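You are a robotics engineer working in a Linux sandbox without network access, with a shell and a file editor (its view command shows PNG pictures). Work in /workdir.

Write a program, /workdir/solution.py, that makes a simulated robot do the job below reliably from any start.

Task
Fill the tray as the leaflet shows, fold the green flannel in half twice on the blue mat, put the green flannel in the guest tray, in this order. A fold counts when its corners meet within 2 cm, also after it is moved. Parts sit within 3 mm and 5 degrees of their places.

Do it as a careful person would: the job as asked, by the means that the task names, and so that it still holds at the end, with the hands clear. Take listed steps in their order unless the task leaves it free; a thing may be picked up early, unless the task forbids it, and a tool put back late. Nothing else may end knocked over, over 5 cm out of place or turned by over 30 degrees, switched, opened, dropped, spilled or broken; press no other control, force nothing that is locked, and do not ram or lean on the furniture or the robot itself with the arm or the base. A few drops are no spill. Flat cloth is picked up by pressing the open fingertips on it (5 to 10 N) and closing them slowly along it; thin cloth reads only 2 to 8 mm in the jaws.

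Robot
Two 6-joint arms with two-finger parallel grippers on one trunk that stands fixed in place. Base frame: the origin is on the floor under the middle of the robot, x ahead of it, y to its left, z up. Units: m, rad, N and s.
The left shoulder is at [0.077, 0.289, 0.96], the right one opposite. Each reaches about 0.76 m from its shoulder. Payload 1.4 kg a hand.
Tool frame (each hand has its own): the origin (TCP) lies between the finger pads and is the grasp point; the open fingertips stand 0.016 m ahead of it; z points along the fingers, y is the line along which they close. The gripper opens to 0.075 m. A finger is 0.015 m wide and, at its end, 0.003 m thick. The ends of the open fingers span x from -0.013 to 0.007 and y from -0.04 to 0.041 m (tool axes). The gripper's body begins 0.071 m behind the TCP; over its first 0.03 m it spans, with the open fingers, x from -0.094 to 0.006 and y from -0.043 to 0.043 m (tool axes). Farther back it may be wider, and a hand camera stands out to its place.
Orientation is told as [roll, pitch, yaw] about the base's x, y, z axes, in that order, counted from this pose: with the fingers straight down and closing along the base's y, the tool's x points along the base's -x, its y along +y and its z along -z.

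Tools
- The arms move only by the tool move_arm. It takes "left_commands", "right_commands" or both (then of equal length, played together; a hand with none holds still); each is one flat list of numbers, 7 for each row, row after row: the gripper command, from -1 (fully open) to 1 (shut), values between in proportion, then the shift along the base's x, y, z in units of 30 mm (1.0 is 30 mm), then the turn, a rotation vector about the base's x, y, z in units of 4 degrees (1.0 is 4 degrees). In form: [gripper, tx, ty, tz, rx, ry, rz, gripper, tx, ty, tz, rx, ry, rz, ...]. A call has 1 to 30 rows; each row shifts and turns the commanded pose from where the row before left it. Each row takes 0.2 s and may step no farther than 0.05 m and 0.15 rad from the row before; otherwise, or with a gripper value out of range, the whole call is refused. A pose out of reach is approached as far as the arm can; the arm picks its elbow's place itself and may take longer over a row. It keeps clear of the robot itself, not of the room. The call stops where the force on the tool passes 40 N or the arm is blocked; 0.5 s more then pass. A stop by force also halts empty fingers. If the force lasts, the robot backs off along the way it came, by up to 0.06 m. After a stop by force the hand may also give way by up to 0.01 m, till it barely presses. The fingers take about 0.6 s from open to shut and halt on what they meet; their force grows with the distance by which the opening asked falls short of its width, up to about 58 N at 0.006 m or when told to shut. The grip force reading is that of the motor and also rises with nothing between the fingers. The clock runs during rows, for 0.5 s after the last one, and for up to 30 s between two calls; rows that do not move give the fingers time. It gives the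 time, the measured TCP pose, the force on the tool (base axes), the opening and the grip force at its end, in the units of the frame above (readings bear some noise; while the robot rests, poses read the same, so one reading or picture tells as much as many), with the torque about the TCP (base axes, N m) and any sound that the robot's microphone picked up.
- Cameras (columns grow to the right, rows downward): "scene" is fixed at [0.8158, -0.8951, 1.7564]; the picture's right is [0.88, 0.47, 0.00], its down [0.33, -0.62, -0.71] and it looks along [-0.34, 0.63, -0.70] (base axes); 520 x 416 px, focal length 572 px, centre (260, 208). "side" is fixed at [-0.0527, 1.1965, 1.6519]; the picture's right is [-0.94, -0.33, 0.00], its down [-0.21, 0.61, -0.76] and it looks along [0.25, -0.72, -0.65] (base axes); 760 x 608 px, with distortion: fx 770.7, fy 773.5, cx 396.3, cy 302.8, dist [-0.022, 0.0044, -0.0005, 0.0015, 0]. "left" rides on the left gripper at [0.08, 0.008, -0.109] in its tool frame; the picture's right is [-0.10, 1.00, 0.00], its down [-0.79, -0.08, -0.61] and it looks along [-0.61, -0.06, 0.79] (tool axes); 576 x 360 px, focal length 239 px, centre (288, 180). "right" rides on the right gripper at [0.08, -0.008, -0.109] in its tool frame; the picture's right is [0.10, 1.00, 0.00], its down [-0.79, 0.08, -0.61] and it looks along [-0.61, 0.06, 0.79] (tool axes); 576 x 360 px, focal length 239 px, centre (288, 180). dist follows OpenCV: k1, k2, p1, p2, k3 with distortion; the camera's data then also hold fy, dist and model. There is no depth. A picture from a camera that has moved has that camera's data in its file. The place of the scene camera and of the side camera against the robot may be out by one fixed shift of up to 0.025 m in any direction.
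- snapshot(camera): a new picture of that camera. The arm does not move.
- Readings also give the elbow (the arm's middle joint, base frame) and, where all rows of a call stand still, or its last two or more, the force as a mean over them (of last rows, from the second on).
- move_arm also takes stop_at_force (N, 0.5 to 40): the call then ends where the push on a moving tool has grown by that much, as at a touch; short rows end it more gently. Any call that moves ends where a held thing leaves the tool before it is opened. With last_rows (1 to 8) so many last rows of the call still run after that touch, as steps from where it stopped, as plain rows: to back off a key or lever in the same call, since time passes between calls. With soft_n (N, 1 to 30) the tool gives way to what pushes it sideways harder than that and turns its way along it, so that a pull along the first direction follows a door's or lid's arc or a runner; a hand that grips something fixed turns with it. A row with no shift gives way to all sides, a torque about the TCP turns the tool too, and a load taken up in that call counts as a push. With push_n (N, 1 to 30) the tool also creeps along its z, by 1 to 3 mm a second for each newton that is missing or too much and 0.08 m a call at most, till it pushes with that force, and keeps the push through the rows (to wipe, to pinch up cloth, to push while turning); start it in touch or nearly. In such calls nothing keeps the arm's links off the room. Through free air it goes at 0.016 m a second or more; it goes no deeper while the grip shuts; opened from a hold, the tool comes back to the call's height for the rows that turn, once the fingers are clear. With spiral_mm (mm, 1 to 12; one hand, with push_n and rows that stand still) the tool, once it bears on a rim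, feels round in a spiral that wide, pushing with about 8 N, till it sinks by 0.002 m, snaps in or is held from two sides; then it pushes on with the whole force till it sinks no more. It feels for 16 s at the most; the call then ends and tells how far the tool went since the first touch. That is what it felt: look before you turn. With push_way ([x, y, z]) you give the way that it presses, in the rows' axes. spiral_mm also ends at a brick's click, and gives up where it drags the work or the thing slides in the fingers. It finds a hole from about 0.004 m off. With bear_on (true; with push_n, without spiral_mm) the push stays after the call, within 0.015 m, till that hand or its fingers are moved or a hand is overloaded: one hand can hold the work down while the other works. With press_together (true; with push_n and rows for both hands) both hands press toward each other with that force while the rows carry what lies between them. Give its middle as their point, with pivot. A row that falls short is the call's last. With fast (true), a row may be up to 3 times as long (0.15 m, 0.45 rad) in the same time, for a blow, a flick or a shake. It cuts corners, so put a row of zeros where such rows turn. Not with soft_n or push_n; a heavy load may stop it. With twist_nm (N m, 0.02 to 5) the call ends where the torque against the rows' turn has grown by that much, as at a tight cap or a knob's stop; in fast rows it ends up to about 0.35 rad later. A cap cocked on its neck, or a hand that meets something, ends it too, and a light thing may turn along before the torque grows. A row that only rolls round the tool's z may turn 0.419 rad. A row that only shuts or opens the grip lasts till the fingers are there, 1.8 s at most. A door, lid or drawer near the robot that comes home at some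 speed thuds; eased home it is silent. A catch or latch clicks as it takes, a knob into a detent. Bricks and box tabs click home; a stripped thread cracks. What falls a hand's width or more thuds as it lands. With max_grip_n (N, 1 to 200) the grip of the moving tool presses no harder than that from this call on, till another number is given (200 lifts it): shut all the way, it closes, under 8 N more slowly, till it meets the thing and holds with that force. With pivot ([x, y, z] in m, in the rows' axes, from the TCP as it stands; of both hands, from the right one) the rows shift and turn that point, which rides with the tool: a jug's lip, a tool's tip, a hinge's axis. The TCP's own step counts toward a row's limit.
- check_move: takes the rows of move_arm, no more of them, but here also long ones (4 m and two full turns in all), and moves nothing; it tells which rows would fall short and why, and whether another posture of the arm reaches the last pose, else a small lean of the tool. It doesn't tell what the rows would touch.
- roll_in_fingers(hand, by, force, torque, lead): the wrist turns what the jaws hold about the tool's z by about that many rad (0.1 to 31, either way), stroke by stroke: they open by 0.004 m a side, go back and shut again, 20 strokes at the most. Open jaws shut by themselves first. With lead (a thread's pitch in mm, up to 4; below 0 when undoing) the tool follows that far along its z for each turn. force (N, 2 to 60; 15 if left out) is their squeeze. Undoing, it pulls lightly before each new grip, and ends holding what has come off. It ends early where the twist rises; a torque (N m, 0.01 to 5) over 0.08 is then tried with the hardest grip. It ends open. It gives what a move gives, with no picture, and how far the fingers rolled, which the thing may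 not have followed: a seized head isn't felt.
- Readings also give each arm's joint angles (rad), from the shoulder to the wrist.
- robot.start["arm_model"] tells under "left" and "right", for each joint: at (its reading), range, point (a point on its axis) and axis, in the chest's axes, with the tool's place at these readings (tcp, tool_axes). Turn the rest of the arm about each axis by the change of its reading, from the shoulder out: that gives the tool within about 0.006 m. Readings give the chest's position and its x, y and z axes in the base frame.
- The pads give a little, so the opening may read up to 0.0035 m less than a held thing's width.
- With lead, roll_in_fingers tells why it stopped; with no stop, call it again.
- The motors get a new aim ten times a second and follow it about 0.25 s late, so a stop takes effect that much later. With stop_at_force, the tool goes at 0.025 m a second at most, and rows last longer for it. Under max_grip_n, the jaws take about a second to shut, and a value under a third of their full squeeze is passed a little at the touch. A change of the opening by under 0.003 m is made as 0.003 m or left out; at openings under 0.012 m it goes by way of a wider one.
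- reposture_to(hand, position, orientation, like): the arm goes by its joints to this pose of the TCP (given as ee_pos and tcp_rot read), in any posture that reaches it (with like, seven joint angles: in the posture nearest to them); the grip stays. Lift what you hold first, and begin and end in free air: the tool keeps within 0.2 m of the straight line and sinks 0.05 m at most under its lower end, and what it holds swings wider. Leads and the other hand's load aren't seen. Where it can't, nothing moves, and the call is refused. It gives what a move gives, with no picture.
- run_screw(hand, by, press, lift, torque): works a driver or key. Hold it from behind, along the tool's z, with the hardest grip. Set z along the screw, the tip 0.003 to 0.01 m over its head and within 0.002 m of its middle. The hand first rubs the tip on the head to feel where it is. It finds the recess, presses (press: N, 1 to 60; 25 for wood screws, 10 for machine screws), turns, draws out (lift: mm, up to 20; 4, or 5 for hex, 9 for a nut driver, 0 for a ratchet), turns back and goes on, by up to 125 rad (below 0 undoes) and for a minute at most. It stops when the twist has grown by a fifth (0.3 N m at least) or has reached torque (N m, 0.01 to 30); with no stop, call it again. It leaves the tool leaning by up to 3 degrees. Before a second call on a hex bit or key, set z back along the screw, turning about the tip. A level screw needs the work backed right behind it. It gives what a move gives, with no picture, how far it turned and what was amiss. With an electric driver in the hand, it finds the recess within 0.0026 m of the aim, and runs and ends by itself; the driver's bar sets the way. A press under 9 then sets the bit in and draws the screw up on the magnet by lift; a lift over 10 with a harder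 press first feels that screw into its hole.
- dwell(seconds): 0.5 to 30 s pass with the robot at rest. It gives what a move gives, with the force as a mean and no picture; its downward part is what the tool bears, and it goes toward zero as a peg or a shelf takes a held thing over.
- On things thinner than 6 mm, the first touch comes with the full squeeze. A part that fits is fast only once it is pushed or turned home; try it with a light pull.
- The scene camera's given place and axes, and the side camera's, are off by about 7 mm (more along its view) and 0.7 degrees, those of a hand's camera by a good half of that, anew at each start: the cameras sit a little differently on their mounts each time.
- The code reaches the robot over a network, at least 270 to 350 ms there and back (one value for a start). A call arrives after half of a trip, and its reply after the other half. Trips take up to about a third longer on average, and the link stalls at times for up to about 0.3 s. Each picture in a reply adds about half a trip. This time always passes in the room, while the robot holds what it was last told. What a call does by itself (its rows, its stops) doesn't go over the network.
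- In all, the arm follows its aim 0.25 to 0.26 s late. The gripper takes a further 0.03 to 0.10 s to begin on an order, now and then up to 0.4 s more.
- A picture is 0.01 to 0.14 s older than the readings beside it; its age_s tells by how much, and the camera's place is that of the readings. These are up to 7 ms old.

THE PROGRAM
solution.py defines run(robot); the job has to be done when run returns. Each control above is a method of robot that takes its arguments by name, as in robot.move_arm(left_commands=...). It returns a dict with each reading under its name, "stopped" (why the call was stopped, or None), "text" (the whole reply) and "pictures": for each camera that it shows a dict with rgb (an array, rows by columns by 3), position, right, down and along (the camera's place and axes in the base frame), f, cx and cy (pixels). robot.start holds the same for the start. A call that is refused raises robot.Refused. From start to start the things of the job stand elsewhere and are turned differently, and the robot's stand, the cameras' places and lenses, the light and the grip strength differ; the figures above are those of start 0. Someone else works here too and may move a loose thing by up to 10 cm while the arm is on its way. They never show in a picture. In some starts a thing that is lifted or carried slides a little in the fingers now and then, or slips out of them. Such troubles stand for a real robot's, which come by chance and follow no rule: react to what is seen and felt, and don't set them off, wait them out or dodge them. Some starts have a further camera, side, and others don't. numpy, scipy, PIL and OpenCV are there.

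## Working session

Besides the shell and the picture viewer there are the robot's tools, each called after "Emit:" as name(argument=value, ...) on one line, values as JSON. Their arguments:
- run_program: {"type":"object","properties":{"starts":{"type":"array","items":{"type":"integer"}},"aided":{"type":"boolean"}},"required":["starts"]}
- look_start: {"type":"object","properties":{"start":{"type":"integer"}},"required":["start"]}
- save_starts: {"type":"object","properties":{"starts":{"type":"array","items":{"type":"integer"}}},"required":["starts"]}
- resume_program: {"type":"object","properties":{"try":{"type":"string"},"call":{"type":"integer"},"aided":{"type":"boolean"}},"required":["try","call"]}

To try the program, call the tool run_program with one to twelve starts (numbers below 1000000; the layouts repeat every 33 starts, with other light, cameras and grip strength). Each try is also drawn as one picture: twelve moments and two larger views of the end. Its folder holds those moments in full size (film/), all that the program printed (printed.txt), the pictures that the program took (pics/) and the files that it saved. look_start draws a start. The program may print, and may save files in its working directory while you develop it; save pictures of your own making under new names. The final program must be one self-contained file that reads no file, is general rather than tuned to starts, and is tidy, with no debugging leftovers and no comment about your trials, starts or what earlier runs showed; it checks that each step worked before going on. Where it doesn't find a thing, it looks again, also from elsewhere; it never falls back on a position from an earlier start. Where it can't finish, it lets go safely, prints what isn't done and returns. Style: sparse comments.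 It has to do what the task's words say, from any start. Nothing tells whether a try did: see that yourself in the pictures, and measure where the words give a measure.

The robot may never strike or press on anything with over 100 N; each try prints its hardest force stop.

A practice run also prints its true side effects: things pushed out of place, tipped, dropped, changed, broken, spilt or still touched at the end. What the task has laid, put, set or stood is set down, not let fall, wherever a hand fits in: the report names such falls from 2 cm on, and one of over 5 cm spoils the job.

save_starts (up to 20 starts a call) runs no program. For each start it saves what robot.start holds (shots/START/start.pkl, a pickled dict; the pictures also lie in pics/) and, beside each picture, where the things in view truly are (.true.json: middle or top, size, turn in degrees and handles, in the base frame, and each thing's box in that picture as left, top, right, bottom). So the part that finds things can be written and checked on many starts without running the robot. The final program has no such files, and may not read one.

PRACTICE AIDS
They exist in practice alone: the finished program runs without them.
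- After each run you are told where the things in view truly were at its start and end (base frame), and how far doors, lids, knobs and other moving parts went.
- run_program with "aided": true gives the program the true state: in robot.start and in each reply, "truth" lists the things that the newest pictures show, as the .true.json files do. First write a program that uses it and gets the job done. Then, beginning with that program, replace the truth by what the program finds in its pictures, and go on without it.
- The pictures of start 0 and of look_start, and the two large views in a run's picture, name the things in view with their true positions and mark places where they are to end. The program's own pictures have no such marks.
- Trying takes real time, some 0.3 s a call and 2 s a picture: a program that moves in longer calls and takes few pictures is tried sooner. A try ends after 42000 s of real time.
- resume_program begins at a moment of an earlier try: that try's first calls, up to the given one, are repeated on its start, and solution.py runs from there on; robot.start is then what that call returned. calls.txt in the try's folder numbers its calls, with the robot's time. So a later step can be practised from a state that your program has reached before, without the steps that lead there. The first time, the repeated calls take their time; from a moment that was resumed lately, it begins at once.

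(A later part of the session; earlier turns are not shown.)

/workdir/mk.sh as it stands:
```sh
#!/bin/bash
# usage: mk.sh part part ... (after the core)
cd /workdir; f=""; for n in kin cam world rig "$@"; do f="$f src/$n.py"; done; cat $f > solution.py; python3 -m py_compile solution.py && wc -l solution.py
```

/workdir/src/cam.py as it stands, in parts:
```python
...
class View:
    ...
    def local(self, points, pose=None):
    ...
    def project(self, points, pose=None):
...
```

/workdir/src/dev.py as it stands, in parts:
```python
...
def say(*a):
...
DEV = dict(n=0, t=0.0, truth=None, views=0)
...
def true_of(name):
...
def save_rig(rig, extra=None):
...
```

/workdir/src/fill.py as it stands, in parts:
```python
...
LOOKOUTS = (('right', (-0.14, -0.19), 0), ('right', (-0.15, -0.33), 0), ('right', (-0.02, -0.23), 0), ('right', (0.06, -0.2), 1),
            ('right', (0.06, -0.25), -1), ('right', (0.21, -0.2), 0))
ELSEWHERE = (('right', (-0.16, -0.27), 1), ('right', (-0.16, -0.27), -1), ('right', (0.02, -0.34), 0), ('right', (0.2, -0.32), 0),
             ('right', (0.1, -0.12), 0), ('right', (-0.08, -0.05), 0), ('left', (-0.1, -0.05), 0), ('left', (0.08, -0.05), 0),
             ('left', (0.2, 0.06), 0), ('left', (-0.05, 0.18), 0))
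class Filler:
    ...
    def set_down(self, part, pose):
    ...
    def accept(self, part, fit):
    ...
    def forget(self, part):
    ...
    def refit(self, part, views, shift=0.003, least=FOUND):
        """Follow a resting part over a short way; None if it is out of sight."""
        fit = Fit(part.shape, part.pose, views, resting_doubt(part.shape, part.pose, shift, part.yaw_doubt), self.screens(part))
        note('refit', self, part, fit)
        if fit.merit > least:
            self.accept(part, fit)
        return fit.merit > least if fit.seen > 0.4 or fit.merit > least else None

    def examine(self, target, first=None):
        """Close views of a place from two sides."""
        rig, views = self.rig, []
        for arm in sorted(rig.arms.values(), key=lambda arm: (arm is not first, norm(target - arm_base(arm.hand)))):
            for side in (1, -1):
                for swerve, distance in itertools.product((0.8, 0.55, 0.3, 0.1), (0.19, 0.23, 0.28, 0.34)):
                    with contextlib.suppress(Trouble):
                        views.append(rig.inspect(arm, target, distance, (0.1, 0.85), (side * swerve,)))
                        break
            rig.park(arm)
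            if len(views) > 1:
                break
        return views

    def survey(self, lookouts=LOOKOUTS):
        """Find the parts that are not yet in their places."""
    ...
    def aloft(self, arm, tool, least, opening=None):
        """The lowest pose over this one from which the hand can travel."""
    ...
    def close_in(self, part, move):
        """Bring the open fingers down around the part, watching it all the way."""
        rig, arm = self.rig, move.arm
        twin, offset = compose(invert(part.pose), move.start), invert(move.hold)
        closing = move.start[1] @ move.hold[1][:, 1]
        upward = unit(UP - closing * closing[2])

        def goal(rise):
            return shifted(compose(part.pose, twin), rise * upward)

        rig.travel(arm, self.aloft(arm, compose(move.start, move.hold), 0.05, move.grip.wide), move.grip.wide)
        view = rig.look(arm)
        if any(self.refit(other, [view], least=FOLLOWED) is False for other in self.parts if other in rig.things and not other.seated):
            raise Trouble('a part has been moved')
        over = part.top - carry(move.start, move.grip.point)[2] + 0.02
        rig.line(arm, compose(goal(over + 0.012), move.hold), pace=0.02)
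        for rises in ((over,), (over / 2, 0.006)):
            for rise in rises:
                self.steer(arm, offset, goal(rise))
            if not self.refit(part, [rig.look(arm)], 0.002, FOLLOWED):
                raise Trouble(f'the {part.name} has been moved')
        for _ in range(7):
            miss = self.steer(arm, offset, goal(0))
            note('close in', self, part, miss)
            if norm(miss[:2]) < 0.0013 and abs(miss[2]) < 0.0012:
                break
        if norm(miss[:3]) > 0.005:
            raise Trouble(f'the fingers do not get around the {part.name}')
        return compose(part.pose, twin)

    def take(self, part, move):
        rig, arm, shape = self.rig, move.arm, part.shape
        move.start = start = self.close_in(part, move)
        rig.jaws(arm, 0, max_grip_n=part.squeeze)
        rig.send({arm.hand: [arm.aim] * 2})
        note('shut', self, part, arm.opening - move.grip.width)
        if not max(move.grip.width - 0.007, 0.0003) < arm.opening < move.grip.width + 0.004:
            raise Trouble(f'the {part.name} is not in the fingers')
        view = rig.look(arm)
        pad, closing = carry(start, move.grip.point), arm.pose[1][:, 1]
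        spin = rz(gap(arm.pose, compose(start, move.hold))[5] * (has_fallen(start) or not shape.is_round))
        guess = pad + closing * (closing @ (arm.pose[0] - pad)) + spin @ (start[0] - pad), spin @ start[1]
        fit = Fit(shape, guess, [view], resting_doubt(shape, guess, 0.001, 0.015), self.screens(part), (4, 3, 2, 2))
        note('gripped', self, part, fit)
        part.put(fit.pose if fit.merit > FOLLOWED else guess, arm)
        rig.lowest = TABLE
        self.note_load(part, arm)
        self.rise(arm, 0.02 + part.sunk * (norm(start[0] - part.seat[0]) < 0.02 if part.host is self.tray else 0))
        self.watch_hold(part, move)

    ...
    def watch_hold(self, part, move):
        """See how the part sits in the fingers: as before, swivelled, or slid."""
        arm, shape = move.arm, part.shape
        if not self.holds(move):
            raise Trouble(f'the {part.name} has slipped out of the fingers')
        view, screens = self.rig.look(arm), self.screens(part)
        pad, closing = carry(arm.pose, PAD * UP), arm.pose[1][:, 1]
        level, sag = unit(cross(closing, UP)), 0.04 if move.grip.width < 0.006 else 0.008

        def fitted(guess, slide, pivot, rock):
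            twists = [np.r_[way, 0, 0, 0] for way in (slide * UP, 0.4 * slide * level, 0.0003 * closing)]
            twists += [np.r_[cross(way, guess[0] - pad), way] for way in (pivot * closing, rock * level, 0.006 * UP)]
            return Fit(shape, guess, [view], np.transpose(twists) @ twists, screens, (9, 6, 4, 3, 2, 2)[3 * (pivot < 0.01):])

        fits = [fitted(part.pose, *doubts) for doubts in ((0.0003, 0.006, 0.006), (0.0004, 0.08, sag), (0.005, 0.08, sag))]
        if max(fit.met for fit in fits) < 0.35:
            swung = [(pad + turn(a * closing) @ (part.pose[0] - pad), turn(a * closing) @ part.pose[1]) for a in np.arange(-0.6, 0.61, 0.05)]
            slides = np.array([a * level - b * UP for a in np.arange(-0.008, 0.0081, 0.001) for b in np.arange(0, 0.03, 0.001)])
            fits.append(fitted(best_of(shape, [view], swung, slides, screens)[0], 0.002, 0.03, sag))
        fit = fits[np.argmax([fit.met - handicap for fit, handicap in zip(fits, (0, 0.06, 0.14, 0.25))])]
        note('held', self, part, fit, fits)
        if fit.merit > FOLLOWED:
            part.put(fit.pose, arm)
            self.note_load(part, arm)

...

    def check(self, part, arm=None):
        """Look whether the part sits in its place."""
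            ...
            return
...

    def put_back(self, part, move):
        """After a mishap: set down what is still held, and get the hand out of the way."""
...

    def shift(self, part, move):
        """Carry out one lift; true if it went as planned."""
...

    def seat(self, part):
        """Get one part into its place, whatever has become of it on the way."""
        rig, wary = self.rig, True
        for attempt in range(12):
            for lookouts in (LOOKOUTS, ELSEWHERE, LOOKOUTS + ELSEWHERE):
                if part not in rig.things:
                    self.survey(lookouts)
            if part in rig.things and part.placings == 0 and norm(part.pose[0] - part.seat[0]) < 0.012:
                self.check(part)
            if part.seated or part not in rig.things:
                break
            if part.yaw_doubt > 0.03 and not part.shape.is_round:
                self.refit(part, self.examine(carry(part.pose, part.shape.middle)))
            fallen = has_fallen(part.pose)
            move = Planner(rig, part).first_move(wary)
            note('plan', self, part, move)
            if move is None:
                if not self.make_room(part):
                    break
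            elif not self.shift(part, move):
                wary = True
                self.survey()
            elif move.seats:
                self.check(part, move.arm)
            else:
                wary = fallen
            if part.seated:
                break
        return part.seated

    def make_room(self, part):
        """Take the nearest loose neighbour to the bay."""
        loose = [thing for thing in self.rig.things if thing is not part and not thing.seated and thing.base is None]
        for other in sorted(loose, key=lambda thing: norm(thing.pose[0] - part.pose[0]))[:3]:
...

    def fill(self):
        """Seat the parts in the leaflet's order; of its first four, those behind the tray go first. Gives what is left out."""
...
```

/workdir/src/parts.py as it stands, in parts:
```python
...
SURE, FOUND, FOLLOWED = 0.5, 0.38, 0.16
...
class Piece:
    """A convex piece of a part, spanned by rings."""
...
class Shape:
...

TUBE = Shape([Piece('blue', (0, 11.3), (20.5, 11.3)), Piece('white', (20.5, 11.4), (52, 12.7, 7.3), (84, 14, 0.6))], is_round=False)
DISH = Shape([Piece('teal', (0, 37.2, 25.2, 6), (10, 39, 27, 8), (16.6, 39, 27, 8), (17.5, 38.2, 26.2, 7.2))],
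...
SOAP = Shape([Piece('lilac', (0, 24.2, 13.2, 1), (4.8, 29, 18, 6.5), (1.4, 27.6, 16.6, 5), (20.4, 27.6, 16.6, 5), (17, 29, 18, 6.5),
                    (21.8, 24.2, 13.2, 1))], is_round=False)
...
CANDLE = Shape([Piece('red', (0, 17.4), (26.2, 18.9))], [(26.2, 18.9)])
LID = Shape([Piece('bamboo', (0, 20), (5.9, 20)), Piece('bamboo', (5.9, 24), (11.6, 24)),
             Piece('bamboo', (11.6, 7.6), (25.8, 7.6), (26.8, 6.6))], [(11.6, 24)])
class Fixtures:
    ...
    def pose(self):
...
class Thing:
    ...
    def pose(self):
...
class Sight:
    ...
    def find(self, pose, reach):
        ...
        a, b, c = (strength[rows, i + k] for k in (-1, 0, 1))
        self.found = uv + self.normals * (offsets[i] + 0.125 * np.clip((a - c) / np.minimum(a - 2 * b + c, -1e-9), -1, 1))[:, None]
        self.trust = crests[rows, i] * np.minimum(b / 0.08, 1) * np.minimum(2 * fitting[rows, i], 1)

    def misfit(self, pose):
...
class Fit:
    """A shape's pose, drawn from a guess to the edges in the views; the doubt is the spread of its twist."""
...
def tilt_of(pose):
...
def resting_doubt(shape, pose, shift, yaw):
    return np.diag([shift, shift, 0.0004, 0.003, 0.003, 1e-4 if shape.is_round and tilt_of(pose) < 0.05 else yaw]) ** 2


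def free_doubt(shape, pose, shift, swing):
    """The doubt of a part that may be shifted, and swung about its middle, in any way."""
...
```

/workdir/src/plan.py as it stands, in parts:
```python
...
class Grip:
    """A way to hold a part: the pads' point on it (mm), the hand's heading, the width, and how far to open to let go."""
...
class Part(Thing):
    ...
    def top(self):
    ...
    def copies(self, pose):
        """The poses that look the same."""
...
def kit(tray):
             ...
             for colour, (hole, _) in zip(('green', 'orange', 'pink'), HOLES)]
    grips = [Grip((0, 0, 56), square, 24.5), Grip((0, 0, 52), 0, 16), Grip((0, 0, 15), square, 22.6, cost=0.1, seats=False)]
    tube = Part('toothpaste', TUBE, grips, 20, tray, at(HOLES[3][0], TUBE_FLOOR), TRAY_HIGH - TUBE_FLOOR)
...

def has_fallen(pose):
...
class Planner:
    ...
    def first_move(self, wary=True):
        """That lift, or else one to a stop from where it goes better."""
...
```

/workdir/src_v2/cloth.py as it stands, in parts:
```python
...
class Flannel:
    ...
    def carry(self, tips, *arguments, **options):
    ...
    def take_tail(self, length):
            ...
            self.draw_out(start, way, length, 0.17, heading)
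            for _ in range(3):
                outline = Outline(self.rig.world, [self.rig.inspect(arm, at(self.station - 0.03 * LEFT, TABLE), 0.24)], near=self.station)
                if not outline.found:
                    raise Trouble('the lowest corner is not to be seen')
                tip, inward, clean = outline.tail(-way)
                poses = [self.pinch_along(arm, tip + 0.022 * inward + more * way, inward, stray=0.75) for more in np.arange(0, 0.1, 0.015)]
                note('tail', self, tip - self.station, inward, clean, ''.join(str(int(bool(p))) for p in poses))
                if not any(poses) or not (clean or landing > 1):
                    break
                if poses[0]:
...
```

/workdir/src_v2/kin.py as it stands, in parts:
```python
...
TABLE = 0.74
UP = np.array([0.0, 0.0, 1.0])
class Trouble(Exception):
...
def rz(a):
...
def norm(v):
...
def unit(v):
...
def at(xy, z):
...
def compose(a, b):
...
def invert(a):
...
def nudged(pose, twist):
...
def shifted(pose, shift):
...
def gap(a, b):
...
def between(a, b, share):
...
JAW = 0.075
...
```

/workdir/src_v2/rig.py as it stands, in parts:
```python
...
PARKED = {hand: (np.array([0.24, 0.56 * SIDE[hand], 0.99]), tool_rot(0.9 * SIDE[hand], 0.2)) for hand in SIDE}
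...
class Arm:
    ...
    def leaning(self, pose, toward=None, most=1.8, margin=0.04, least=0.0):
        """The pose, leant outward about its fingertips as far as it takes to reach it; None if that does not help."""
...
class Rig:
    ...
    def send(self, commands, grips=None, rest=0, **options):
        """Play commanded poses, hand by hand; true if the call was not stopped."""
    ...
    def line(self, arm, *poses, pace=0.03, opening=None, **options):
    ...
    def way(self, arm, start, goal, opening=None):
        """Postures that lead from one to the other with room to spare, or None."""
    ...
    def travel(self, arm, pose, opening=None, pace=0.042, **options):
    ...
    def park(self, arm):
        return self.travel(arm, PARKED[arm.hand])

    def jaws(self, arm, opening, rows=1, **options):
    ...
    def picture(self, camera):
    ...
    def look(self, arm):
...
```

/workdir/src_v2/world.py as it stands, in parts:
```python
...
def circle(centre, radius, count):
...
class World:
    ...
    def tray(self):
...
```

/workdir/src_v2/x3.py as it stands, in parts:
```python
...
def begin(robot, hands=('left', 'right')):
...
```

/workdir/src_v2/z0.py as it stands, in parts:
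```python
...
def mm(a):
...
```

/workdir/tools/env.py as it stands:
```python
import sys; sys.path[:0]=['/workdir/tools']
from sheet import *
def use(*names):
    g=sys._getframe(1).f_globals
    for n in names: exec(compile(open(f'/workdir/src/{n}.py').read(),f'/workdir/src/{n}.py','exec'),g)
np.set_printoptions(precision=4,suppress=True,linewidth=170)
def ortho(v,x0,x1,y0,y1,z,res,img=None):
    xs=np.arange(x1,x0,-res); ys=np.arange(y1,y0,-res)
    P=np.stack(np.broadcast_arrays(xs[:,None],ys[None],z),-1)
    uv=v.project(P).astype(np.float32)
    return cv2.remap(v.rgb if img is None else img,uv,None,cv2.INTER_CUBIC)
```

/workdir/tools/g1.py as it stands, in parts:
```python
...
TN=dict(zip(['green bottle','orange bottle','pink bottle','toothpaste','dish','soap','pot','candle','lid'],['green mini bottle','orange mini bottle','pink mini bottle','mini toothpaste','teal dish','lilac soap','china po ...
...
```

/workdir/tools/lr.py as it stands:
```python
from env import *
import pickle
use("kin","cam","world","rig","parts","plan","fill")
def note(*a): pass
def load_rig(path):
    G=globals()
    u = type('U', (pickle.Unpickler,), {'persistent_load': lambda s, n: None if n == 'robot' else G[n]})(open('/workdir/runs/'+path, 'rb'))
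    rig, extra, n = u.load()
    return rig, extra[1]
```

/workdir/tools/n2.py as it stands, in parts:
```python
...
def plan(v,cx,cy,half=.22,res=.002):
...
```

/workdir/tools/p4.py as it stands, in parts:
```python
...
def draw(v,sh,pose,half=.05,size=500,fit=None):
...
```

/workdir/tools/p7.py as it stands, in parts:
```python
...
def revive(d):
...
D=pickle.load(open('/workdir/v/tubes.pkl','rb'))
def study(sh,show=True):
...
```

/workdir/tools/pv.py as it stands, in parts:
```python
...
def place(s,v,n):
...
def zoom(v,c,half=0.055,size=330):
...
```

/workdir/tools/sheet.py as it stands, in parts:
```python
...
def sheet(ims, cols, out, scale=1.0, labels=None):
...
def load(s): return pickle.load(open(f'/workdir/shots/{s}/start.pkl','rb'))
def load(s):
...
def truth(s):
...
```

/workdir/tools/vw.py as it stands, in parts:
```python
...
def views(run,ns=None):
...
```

```bash
cd /workdir/tools && python3 - <<'E'
from p7 import *
R=np.load('/workdir/v/R.npy')
ims=[];lab=[]
for e0,e1,a0,a1 in((10,35,0,10),(10,35,35,50),(0,35,75,90),(45,90,0,20),(45,90,35,60)):
    m=np.flatnonzero((R[:,1]>=e0)&(R[:,1]<e1)&(abs(R[:,2])>=a0)&(abs(R[:,2])<a1)&(R[:,6]>.6)); k=m[R[m,3].argsort()[1]]
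    run,s,r,P,t=D[int(R[k,0])]; v=revive(r)
    fit=Fit(TUBE,P,[v],resting_doubt(TUBE,P,.002,.001),[])
    ims+=[zoom(v,carry(P,TUBE.middle),.05,400)[0][::-1,::-1],draw(v,TUBE,fit.pose,size=400)]; lab+=['el%.0f az%.0f err%.1f'%tuple(R[k,[1,2,4]])]*2
sheet(ims[::2]+ims[1::2],5,'../v/a.png',1,lab[::2]*2)
E
```

```text
(no output)
```

View /workdir/v/a.png

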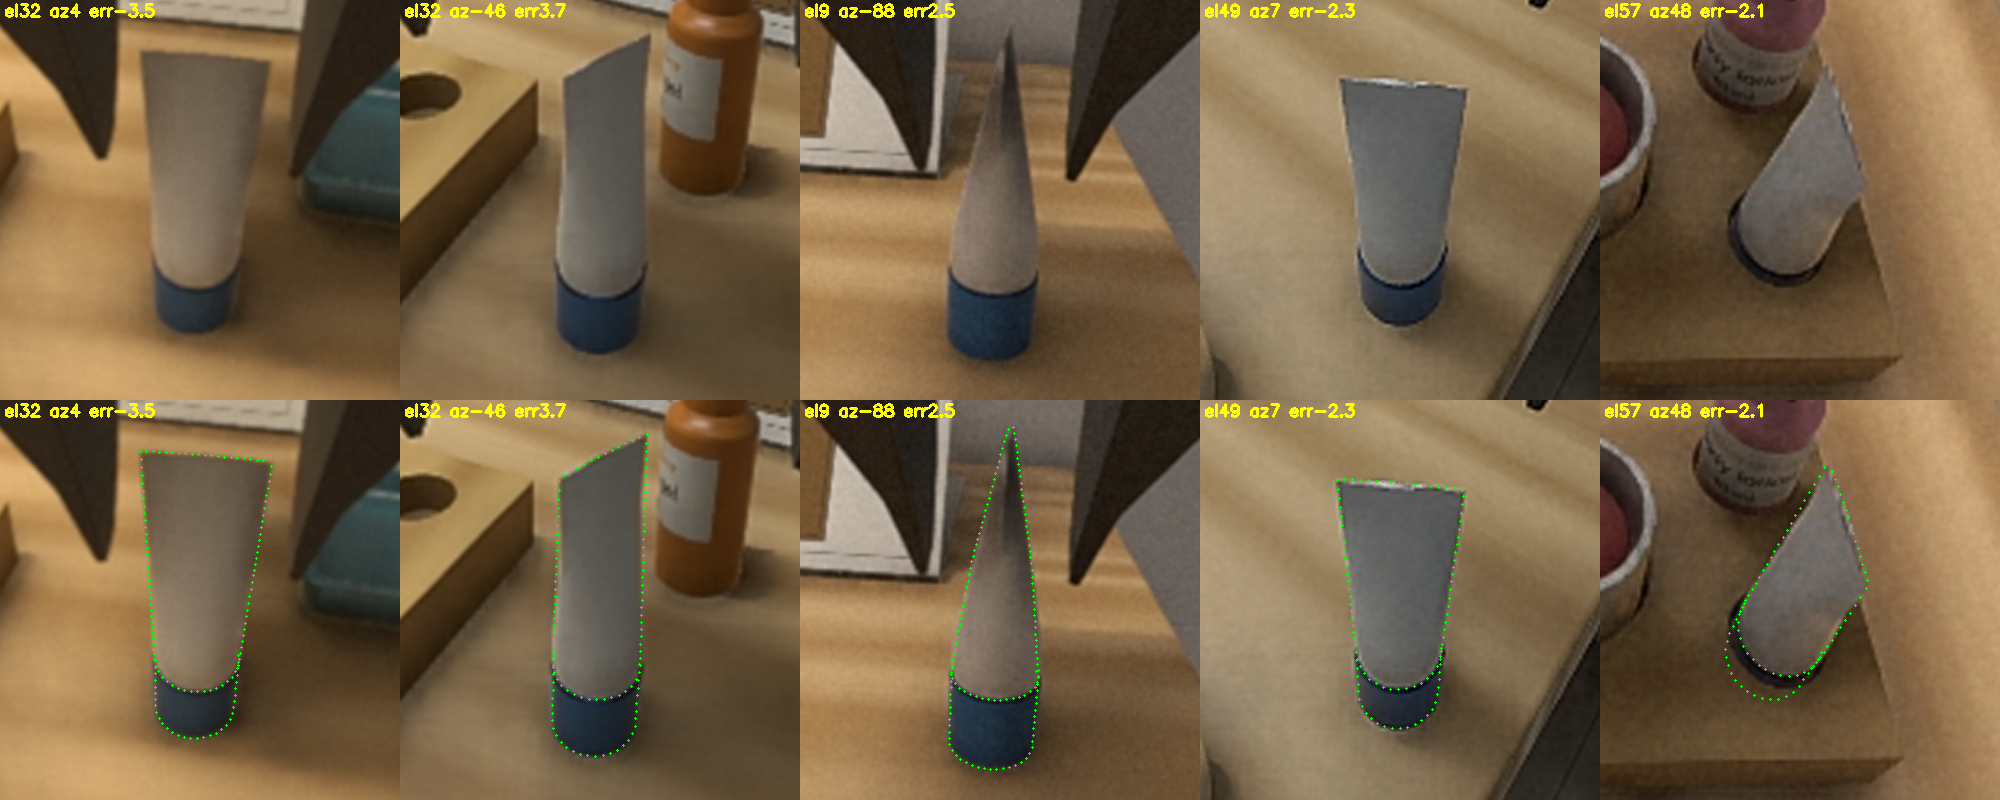

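```bash
cd /workdir/tools && sed -i 's/self.found = uv + self.normals \* (offsets\[i\] + 0.125/self.found = uv + self.normals * (offsets[i] + 0.2 + 0.125/' ../src/parts.py && cat > p8.py <<'E'
from p7 import *
R=np.load('/workdir/v/R.npy')
def tube(cap=12,zc=20,r0=11.3,mid=(52,12.65,6.3),top=(84,14,.5)):
    return Shape([Piece('blue',(0,cap),(zc,cap)),Piece('white',(zc,r0),mid,(top[0]-1,.1)),Piece('white',(zc+1,1),mid,top)],is_round=False)
def profile(sh):
    rows=[]
    for k in np.flatnonzero((R[:,1]<40)&(R[:,6]>.55)&(R[:,3]<.2)&(R[:,7]==0))[::2]:
        run,s,r,P,t=D[int(R[k,0])]; v=revive(r)
        fit=Fit(sh,P,[v],np.diag([.001,.001,.001,.003,.003,1e-4])**2,[]); S=fit.sights[0]
        miss=S.misfit(fit.pose)[0]*v.local(carry(fit.pose,S.points))[:,2]/v.focal[0]*1000
        up=unit(v.project(carry(fit.pose,S.points+.001*UP))-v.project(carry(fit.pose,S.points)))
        rows.append(np.c_[S.points[:,2]*1000,np.full(len(miss),abs(R[k,2])),miss,S.trust,(up*S.normals).sum(1),S.pieces])
    A=np.vstack(rows); A=A[(A[:,3]>.5)&(abs(A[:,2])<1.5)]; side=abs(A[:,4])<.5
    for a0,a1 in((0,20),(20,40),(40,60),(60,75),(75,90)):
        m=side&(A[:,1]>=a0)&(A[:,1]<a1)
        print(a0,' '.join('%5.2f'%np.median(np.r_[A[m&(A[:,0]>=z)&(A[:,0]<z+7),2],0]) for z in range(0,84,7)))
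    print('top %.2f bottom %.2f collar %.2f'%tuple(np.median(A[~side&m,2]) for m in(A[:,0]>80,A[:,0]<3,abs(A[:,0]-20)<3)))
if __name__=='__main__':
    sh=tube(); profile(sh); study(sh)
E
python3 p8.py
```

```text
0 -0.53 -0.47 -0.16  0.27  0.15  0.13  0.03  0.04  0.05  0.07  0.10  0.16
20 -0.57 -0.53 -0.21  0.30  0.20  0.07  0.03 -0.04 -0.25 -0.13 -0.02  0.10
40 -0.46 -0.29  0.10  0.77  1.03  0.78  0.70  0.63  0.25 -0.25 -0.21  0.00
60 -0.38 -0.20  0.08  0.99  1.21  0.95  0.93  0.78  0.23 -0.01 -0.41 -0.25
75 -0.46 -0.23  0.04  0.75  0.78  0.96  0.91  0.41  0.42  0.27  0.01 -0.07
top -0.01 bottom -0.57 collar 0.01
el -20-20: | n45   1.8±3.5 s6.0 | n38   1.0±1.7 s2.7 | n74   0.7±2.2 s1.7 | n44   1.2±1.9 s1.3 | n34   0.2±5.9 s1.9
el 20-35: | n55   1.2±2.6 s4.1 | n50   0.2±2.9 s2.8 | n56  -0.6±2.2 s1.7 | n41   0.5±1.0 s1.7 | n16   1.3±3.4 s1.4
el 35-50: | n24   1.2±1.7 s3.5 | n35   1.7±1.6 s2.4 | n32   0.4±1.4 s2.0 | n32   1.3±1.9 s1.8 | n10   0.6±2.3 s1.9
el 50-90: | n 4   0.7±0.8 s3.2 | n 9   1.4±1.8 s2.3 | n11   1.3±2.0 s1.9 | n27   0.3±2.3 s2.4 | n 8  -0.7±3.3 s2.6
```

```bash
cd /workdir/tools && python3 - <<'E'
from p8 import *
sh=Shape([Piece('blue',(0,11.4),(20,12)),Piece('white',(20,11.6),(25,11.8,11.5),(44,12.4,8.5),(63,13.1,4.6),(83,.1)),Piece('white',(21,1),(63,13.1,4.6),(84,14.1,.4))],is_round=False)
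profile(sh); R2=study(sh)
m=R2[:,6]>.5; print(m.mean(), np.sqrt(np.mean((R2[m,4]/R2[m,5])**2)), np.percentile(abs(R2[m,4]/R2[m,5]),[50,90,99]))
E
```

```text
0 -0.00 -0.20 -0.14  0.04 -0.05  0.03 -0.05 -0.04  0.09  0.11  0.09  0.09
20  0.00 -0.18 -0.24 -0.13 -0.12 -0.16 -0.19 -0.25 -0.12 -0.04  0.00  0.07
40  0.00 -0.07  0.06  0.07  0.36  0.18  0.02  0.07  0.27  0.01 -0.12  0.03
60 -0.04 -0.08  0.09  0.26  0.61  0.38  0.20  0.12  0.17  0.19 -0.34 -0.15
75 -0.03 -0.24 -0.08  0.21  0.66  0.34  0.13  0.07  0.18  0.20  0.08  0.00
top -0.05 bottom -0.05 collar -0.08
el -20-20: | n45   2.1±3.7 s6.2 | n38   0.7±1.7 s2.6 | n74   0.0±2.2 s1.7 | n44   1.0±1.6 s1.2 | n34  -0.4±5.9 s1.9
el 20-35: | n56   1.0±2.5 s4.0 | n50   0.1±2.7 s2.8 | n56  -1.4±2.2 s1.6 | n41   0.1±0.8 s1.5 | n16   2.0±3.4 s1.6
el 35-50: | n24   1.0±1.4 s3.6 | n35   1.1±1.3 s2.3 | n32   0.2±1.5 s1.8 | n32   1.0±1.6 s1.6 | n10   0.9±2.3 s1.8
el 50-90: | n 4   1.0±0.9 s3.3 | n 9   1.1±1.5 s2.4 | n11   1.5±2.1 s1.8 | n27   0.7±2.1 s2.4 | n 8  -0.2±1.6 s2.5
0.9055727554179567 1.3711955113441623 [0.4719 1.6376 4.6021]
```

```bash
cd /workdir && python3 - <<'E'
import re
def sub(f,a,b,n=1):
    s=open(f).read(); assert s.count(a)>=1,(f,a); open(f,'w').write(s.replace(a,b) if n==0 else s.replace(a,b,n))
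P,L,F,R='src/parts.py','src/plan.py','src/fill.py','src/rig.py'
sub(P,"TUBE = Shape([Piece('blue', (0, 11.3), (20.5, 11.3)), Piece('white', (20.5, 11.4), (52, 12.7, 7.3), (84, 14, 0.6))], is_round=False)",
"TUBE = Shape([Piece('blue', (0, 11.4), (20, 11.9)), Piece('white', (20, 11.6), (28, 11.8, 11.5), (44, 12.3, 8.6), (63, 13.1, 4.7), (83, 0.1)),\n              Piece('white', (21, 1), (63, 13.1, 4.7), (84, 14.1, 0.4))], is_round=False)")
sub(P,"LID = Shape(","CANDLE.pieces[0].core[::2, 2] = CANDLE.height  # in the pot only its top shows\nLID = Shape(")
sub(P,"np.diag([shift, shift, 0.0004,","np.diag([shift, shift, 0.001,")
sub(L,"""    grips = [Grip((0, 0, 56), square, 24.5), Grip((0, 0, 52), 0, 16), Grip((0, 0, 15), square, 22.6, cost=0.1, seats=False)]""",
"""    grips = [Grip((0, 0, 56), square, 24.5), Grip((0, 0, 52), 0, 16), Grip((0, 0, 70), square, 26, cost=0.3), Grip((0, 0, 68), 0, 11, cost=0.3),
             Grip((0, 0, 15), square, 23.4, cost=0.1, seats=False)]""")
sub(F,"return fit.merit > least if fit.seen > 0.4 or fit.merit > least else None","return bool(fit.merit > least) if fit.seen > 0.4 or fit.merit > least else None")
sub(F,"""    def examine(self, target, first=None):
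        \"\"\"Close views of a place from two sides.\"\"\"""","""    def examine(self, target, first=None, count=2):
        \"\"\"Close views of a place from several sides.\"\"\"""")
sub(F,"if len(views) > 1:","if len(views) >= count:")
sub(F,"self.refit(other, [view], least=FOLLOWED)","self.refit(other, [view], 0.002, FOLLOWED)")
sub(F,"[rig.look(arm)], 0.002, FOLLOWED)","[rig.look(arm)], 0.0011, FOLLOWED)")
sub(F,"resting_doubt(shape, guess, 0.001, 0.015)","resting_doubt(shape, guess, 0.0006, 0.015)")
sub(F,"((0.0003, 0.006, 0.006), (0.0004, 0.08, sag), (0.005, 0.08, sag))","((0.0003, 0.006, 0.006), (0.0004, 0.06, sag), (0.005, 0.08, sag))")
sub(F,"(0, 0.06, 0.14, 0.25)","(0, 0.1, 0.2, 0.3)")
s=open(F).read()
a=s.index("    def check(self"); b=s.index("    def put_back")
s=s[:a]+'''    def check(self, part, views):
        """See whether the part sits in its place."""
        shape, screens = part.shape, self.screens(part)
        seat = min(part.copies(part.seat), key=lambda pose: norm(gap(pose, part.pose)))
        free = Fit(shape, seat, views, free_doubt(shape, seat, 0.004, 0.12), screens, (9, 6, 4, 3, 2, 2))
        upright = nudged(seat, gap(free.pose, seat) * [1, 1, 0, 0, 0, 1])
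        home = max((Fit(shape, pose, views, resting_doubt(shape, pose, 0.002, 0.2), screens) for pose in (seat, upright)), key=lambda fit: fit.met)
        fit = free if free.met > home.met + 0.1 else home
        off = gap(fit.pose, seat)
        note('check', self, part, fit, off, [home, free])
        if fit.merit < FOLLOWED:
            self.forget(part)
            return
        self.accept(part, fit)
        leeway = (3 if shape is CANDLE else 1) * (1 + 0.15 * max(part.placings - 1, 0))
        errors = norm(off[:2]) / (0.002 if shape is SOAP else 0.003), off[2] / 0.0028, tilt_of(fit.pose) / 0.06, off[5] / 0.05 * (not shape.is_round)
        part.seated = np.abs(errors).max() < leeway
        if part.seated:
            self.set_down(part, between(seat, nudged(seat, gap(home.pose, seat) * [1, 1, 0, 0, 0, 1]), 0.5))

'''+s[b:]
a=s.index("    def seat(self"); b=s.index("    def make_room")
s=s[:a]+'''    def seat(self, part):
        """Get one part into its place, whatever has become of it on the way."""
        rig, wary, arm = self.rig, True, None
        for _ in range(14):
            for lookouts in (LOOKOUTS, ELSEWHERE, LOOKOUTS + ELSEWHERE):
                if part not in rig.things:
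                    self.survey(lookouts)
            if part not in rig.things:
                return
            middle, count = carry(part.pose, part.shape.middle), 3 if part.shape is TUBE else 2
            if norm(part.pose[0] - part.seat[0]) < 0.012:
                self.check(part, self.examine(middle, arm, count))
            elif not part.shape.is_round:
                part.yaw_doubt = 0.1
                if self.refit(part, self.examine(middle, None, count)) is False:
                    self.forget(part)
            if part.seated:
                return
            if part not in rig.things:
                continue
            fallen = has_fallen(part.pose)
            move = Planner(rig, part).first_move(wary)
            note('plan', self, part, move)
            if move is None:
                if not self.make_room(part):
                    return
            elif self.shift(part, move):
                wary, arm = fallen or move.seats, move.arm
            else:
                wary = True
                self.survey()

'''+s[b:]
open(F,'w').write(s)
sub(R,'''        return self.travel(arm, PARKED[arm.hand])
''','''        for _ in range(3):
            with contextlib.suppress(Trouble):
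                if self.travel(arm, PARKED[arm.hand]):
                    return
            higher = arm.leaning(shifted(arm.pose, 0.03 * UP), most=0.5, margin=0.0)
            if higher:
                self.line(arm, higher)
        raise Trouble(f'the {arm.hand} arm cannot get back')
''')
E
sed -n 1,200p src/world.py | grep -n "def \|^class\|^[A-Z_, ]* =" ; sed -n '/^class World/,$p' src/world.py
```

```text
5:TRAY_HALF, TRAY_HIGH = np.array([0.165, 0.108]), 0.028
6:BAY, BAY_HALF, BAY_FLOOR = np.array([-0.057, 0.0]), 0.1, 0.008
7:HOLES = [((0.139, 0.078), 0.016), ((0.139, 0.026), 0.016), ((0.139, -0.026), 0.016), ((0.139, -0.078), 0.013)]
8:POT_SEAT, DISH_SEAT = (0.081, -0.056), (0.081, 0.048)
9:POT_FLOOR, DISH_FLOOR, HOLE_FLOOR, TUBE_FLOOR = 0.0147, 0.0205, 0.008, 0.012
10:MAT_HALF = np.array([0.21, 0.28])
11:MAT_HUES = np.array([0.158, -0.174])
12:RIM, FOOT, HOLE, HEM = range(4)
15:def circle(centre, radius, count):
21:def oblong(centre, half, step, cut=0.004):
32:def table_edges():
36:    def add(outline, facing, z, kind):
52:EDGES = table_edges()
53:EDGE_KIND = EDGES[:, 6].astype(int)
54:ON_MAT = EDGE_KIND == HEM
57:def placed_edges(tray, mat, chosen=slice(None)):
63:def scan_table(view, on_mat, centre, span):
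87:def is_wood(rgb):
92:def expected_edges(view, pose, tray, mat):
102:def find_edges(view, chosen, uv, normals, reach):
112:def edge_misfit(view, pose, tray, mat, found):
122:def edge_weights(miss, scale):
126:def match_edges(view, pose, tray, mat, spread):
132:    J = edge_misfit(view, pose, tray, mat, (chosen, uv, normals))[1]
157:def likely_guesses(view, pose, tray, mat, spread, chosen, normals, blur):
181:def met_enough(match, count, share):
185:class World:
188:    JITTER = np.diag(np.repeat([0.0005, 0.0012], 3) ** 2)
189:    ASTRAY = np.diag([0.006, 0.006, 0.006, 0.012, 0.012, 0.012, 0.004, 0.004, 0.02, 1e-5, 1e-5, 1e-5]) ** 2
190:    FLAWS = {'left': slice(0, 30), 'right': slice(30, 60)}
192:    def __init__(self, tray, mat):
class World:
    """The arms' flaws and the places of mat and tray, fitted to all hand pictures so far."""

    JITTER = np.diag(np.repeat([0.0005, 0.0012], 3) ** 2)
    ASTRAY = np.diag([0.006, 0.006, 0.006, 0.012, 0.012, 0.012, 0.004, 0.004, 0.02, 1e-5, 1e-5, 1e-5]) ** 2
    FLAWS = {'left': slice(0, 30), 'right': slice(30, 60)}

    def __init__(self, tray, mat):
        self.mean = np.r_[FLAW_MEAN, FLAW_MEAN, mat, tray]
        self.x = self.mean.copy()
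        places = np.kron(np.ones((2, 2)), np.diag([0.02, 0.02, 0.015]) ** 2) + np.diag([0.005, 0.005, 0.015] * 2) ** 2
        self.prior = np.zeros((66, 66))
        self.prior[:60, :60], self.prior[60:, 60:] = np.diag(np.tile(FLAW_SPREAD, 2) ** -2), np.linalg.inv(places)
        self.spread = np.linalg.inv(self.prior)
        self.sightings = []

    @property
    def mat(self):
        return self.x[60:63]

    @property
    def tray(self):
        return self.x[-3:]

    def flaws(self, hand):
        return self.x[self.FLAWS[hand]]

    def tray_may_move(self, by, to=None):
        n = len(self.x)
        start = self.tray if to is None else to
        self.mean = np.r_[self.mean, self.mean[-3:] + start - self.tray]
        self.x = np.r_[self.x, start]
        self.prior = np.pad(self.prior, (0, 3))
        self.prior[n - 3:, n - 3:] += np.kron([[1, -1], [-1, 1]], np.diag(np.array([by, by, 4 * by]) ** -2.0))
        self.solve(1)

    def camera(self, view, tray_at):
        """A hand camera's pose as the fit has it, and the derivative of it, tray and mat by the state."""
        tool, by_flaws = flawed(view.hand, self.flaws(view.hand), *view.state)
        pose = compose(tool, view.mount)
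        by_flaws[:3] += cross(by_flaws[3:].T, pose[0] - tool[0]).T
        D = np.zeros((12, len(self.x)))
        D[:6, self.FLAWS[view.hand]] = by_flaws
        D[6:9, tray_at:tray_at + 3] = D[9:, 60:63] = np.eye(3)
        return pose, D

    def sight(self, view, solids):
        """Place a hand's view by the edges in it and learn from it; tells the share of the tray's edges that were met."""
        view.pose, D = self.camera(view, len(self.x) - 3)
        for points in solids:
            if view.local(points)[:, 2].min() > 0.01:
                view.free[view.hull(points, grow=3)] = 0
        known = D @ self.spread @ D.T
        match = match_edges(view, view.pose, self.tray, self.mat, known + np.pad(self.JITTER, (0, 6)))
        if match is None:
            return None
        if met_enough(match, 25, 0.33):
            self.learn(view, match, known + np.pad(self.JITTER, (0, 6)))
        elif len(match[2]) > 100:
            wider = match_edges(view, view.pose, self.tray, self.mat, known + self.ASTRAY)
            if wider and met_enough(wider, 60, 0.45):
                match = wider
                self.tray_may_move(0.004)
                self.learn(view, match, known + self.ASTRAY)
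        on_tray, met = ((~ON_MAT[edges]).sum() for edges in match[2:])
        return met / on_tray if on_tray > 60 else None

    def learn(self, view, match, spread):
        tray_at, x = len(self.x) - 3, match[0]
        self.x = self.x + self.spread @ self.camera(view, tray_at)[1].T @ np.linalg.solve(spread, x)
        own = gap(nudged(view.pose, x), self.camera(view, tray_at)[0])
        self.sightings.append([view.lens(), match[1], tray_at, own])
        self.solve(4 if len(self.sightings) < 15 else 2)
        view.pose = nudged(self.camera(view, tray_at)[0], self.sightings[-1][3])

    def solve(self, rounds):
        steady = np.linalg.inv(self.JITTER)
        for _ in range(rounds):
            H, g, backs = self.prior.copy(), self.prior @ (self.mean - self.x), []
            for view, found, tray_at, own in self.sightings:
                pose, D = self.camera(view, tray_at)
                miss, J = edge_misfit(view, nudged(pose, own), self.x[tray_at:tray_at + 3], self.mat, found)
                weight = edge_weights(miss, 0.5)
                A, b = J.T * weight @ J, J.T @ (weight * miss)
                K = np.linalg.inv(A[:6, :6] + steady)
                alone = K @ (b[:6] - steady @ own)
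                H += D.T @ (A - A[:, :6] @ K @ A[:6]) @ D
                g += D.T @ (b - A[:, :6] @ alone)
                backs.append((alone, K @ A[:6] @ D))
            self.spread = np.linalg.inv(H)
            step = self.spread @ g
            self.x = self.x + step
            for sighting, (alone, follow) in zip(self.sightings, backs):
                sighting[3] = sighting[3] + alone - follow @ step
```

```bash
cd /workdir
cd tools && grep -h "TUNE\|^.*F[123] \|closeup" ../runs/024_start*/say.txt | head -0; for d in ../runs/024_start*; do echo $d; grep -h "TUNE\|] F[123] \|closeup" $d/say.txt | sed -E -e 's/^\[([0-9]+) [^]]*\]//' -e 's/ z \([^)]*\)//' | tr -d '\n' | sed 's/TUNE/\n/g' | sed -e 's/closeup F.//g' -e "s/B moved ([^F]*//g" -e "s/['{}:]//g"; echo; done
```

```text
../runs/024_start0
 
 sh2 0.026, sh3 0.0, flip 1.0 F1 T-B (9,3,7) T-B (-6,-15,5) F2 T,B,T ((5,1),(6,5),(2,1)) max 8  121  124 F3 T,B,T ((-1,3),(-5,5),(-2,0)) max 7  143  146 
 sh2 0.026, sh3 0.0, flip 1.0 F1 T-B (22,-7,17) T-B (-11,-18,2) F2 T,B,T ((24,-9),(10,8),(2,10)) max 29  321  324 F3 T,B,T ((15,-9),(9,3),(9,0)) max 17  343  346
../runs/024_start10
 
 sh2 0.026, sh3 0.0, flip 1.0 F1 T-B (11,6,12) T-B (-2,-16,5) F2 T,B,T ((11,5),(6,16),(7,11)) max 17  124  127 F3 T,B,T ((9,-20),(0,4),(8,-9)) max 26  147  150
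../runs/024_start15
 
 sh2 0.026, sh3 0.0, flip 1.0 F1 T-B (13,-3,22) T-B (-6,-18,11) F2 T,B,T ((13,-2),(10,5),(65,22)) max 69  123  126 F3 T,B,T ((-17,-22),(-17,-23),(-16,-29)) max 33
../runs/024_start18
 
 sh2 0.0, sh3 0.03, flip -1.0 F1 T-B (11,3,20) T-B (-5,-20,6) F2 T,B,T ((8,4),(6,13),(5,6)) max 14  139  142 F3 T,B,T ((-72,-57),(-67,-83),(-64,-64)) max 107  161  164
../runs/024_start2
 
 sh2 0.0, sh3 0.03, flip 1.0 F1 T-B (-3,9,9) T-B (0,-7,11) F2 T,B,T ((-2,10),(4,16),(8,-3)) max 19  147  150 F3 T,B,T ((-5,-4),(-11,5),(5,-16)) max 26  169  172
../runs/024_start31
 
 sh2 0.0, sh3 0.03, flip 1.0 F1 T-B (17,-8,6) T-B (-5,-17,14) F2 T,B,T ((15,-7),(9,12),(9,4)) max 20  178  181 F3 T,B,T ((10,-7),(22,9),(14,3)) max 24  200  203
../runs/024_start4
 
 sh2 0.0, sh3 0.0, flip 1.0 F1 T-B (7,2,11) T-B (-6,-13,2) F2 T,B,T ((7,-1),(9,99),(4,87)) max 100  131  134 F3 T,B,T ((-26,-41),(-44,-30),(-44,-45)) max 63  153  156 
 sh2 0.026, sh3 0.03, flip 1.0
../runs/024_start5
 
 sh2 0.0, sh3 0.0, flip -1.0 F1 T-B (23,-3,6) T-B (17,-14,7) F2 T,B,T ((21,-6),(6,5),(24,1)) max 24  163  166 F3 T,B,T ((10,-30),(9,-103),(12,-82)) max 103  186  189 
 sh2 0.0, sh3 0.03, flip 1.0 F1 T-B (25,1,8) T-B (3,-17,-1) F2 T,B,T ((24,0),(5,22),(-3,22)) max 35  380  383 F3 T,B,T ((21,-23),(10,4),(4,10)) max 37  402  405
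```

```bash
cd /workdir/tools && cat > c1.py <<'E'
from vw import *
def tcorners(v,s):
    t=[t for t in v.truth if t['name']=='green flannel'][0]; T=truth(s); tray=np.array(T['blue mat']['top'])-[.025,.425,0]
    w=v.world[0]; return np.array([rz(w[2])@(np.array(c)-at(tray,0))+at(w,0) for c in t['own_corners']])
def crop(v,c,half,size,gain=True):
    u=v.project(c); s=2*half*v.focal[0]/v.local(c)[2]/size
    M=np.array([[s,0,u[0]-s*size/2],[0,s,u[1]-s*size/2]])
    im=cv2.warpAffine(v.rgb,M,(size,size),flags=cv2.WARP_INVERSE_MAP|cv2.INTER_CUBIC)
    if gain: im=np.clip(im*(150/np.percentile(im[...,1],70)),0,255).astype(np.uint8)
    return im,(lambda uv:(uv-M[:,2])/s)
if __name__=='__main__':
    ims=[];lab=[]; half=float(sys.argv[1])
    for a in sys.argv[2:]:
        run,s,ns=a.split(':')
        for v in views(f'{run}_start{s}',[int(n) for n in ns.split(',')]):
            C=tcorners(v,int(s)); im,f=crop(v,np.median(C,0),half,400)
            for u,col in zip(f(v.project(C)),((255,0,0),(255,255,0),(0,255,255),(255,0,255))): cv2.circle(im,tuple(np.round(u).astype(int)),2,col,-1)
            ims.append(im[::-1,::-1]); lab.append(f'{s}:{v.n}')
    sheet(ims,min(5,len(ims)),'../v/a.png',1,lab)
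E
python3 c1.py 0.1 024:0:121,124,143,146,321 024:15:123,126 024:4:131,134,153 024:10:124,127,147,150 024:5:380
```

```text
(no output)
```

View /workdir/v/a.png

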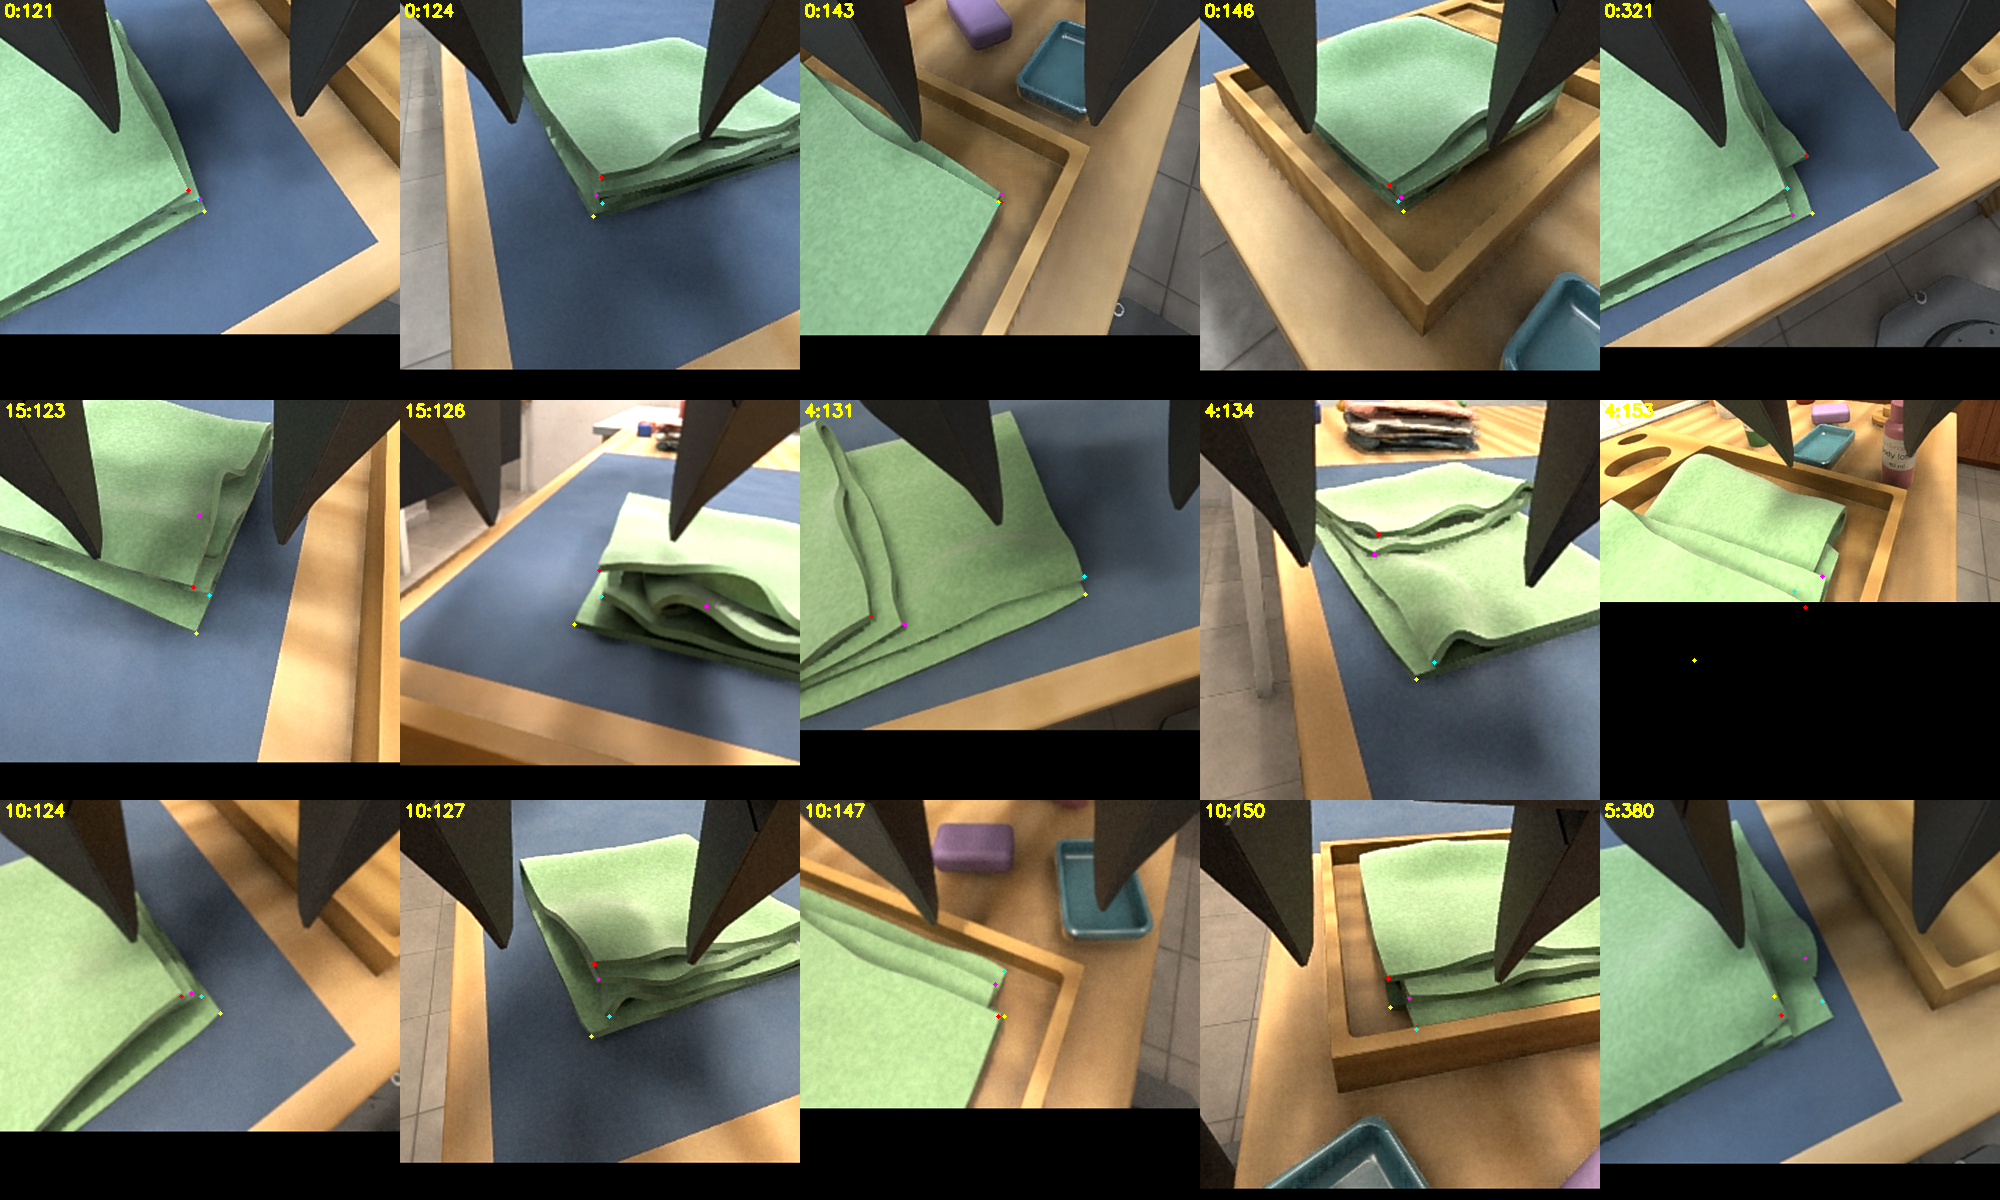

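```bash
cd /workdir && cat > src/q2.py <<'E'

_lower = Filler.lower
def lower_(self, part, move):
    if part.name in DEV['drops']:
        DEV['drops'].remove(part.name)
        rig, arm = self.rig, move.arm
        far = self.aloft(arm, compose(move.goal, invert(part.local)), part.sunk + 0.03)
        share = DEV['rng'].choice([0.1, 0.5, 1.0]); pose = between(arm.pose, far, share)
        with contextlib.suppress(Trouble): rig.travel(arm, self.aloft(arm, pose, 0.0))
        rig.jaws(arm, min(JAW, arm.opening + 0.02), 3); rig.send({arm.hand: [arm.aim] * 3}); rig.jaws(arm, 0); rig.picture('scene')
        t = true_of(TN[part.name]); say('trouble DROPPED', part.name, share, t and (mm(np.array(t['centre']) - at(DEV['tray'], TABLE)), t.get('tilt')))
        save_rig(rig, (DEV['tray'], self))
    return _lower(self, part, move)
Filler.lower = lower_
def run(robot):
    rig = begin(robot); f = Filler(rig)
    DEV['rng'] = rng = np.random.default_rng(int(rig.world.tray[0] * 1e6))
    DEV['drops'] = list(rng.choice(['green bottle', 'pink bottle', 'toothpaste'], 1)) + list(rng.choice(['pot', 'dish', 'candle', 'soap', 'lid'], 2, replace=False))
    say('left out', f.fill())
    rig.picture('scene')
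E
./mk.sh setup parts plan fill z0 q0 q2 dev && cd tools && python3 g1.py 31 5 2>&1 | tail -3
```

```text
2099 solution.py
31 [0.45 0.1 ] 3s gre:l0/1.0=46 ora:l0/0.6=88 pin:r0/0.8=84 too:l3/1.0=45>l0/0.6=81 pot:l0/0.5=93 dis:l2/0.3=66 can:r0/0.5=93 soa:r0/0.3=92>l0/0.3=94 lid:l0/0.4=96
5 [0.5  0.05] 1s gre:l0/0.8=84 ora:r0/1.0=62 pin:r0/0.8=84 too:r0/0.8=77 pot:r0/0.6=89 dis:l2/0.4=61 can:r0/0.6=90 soa:l0/0.7=80 lid:r0/0.6=90
```

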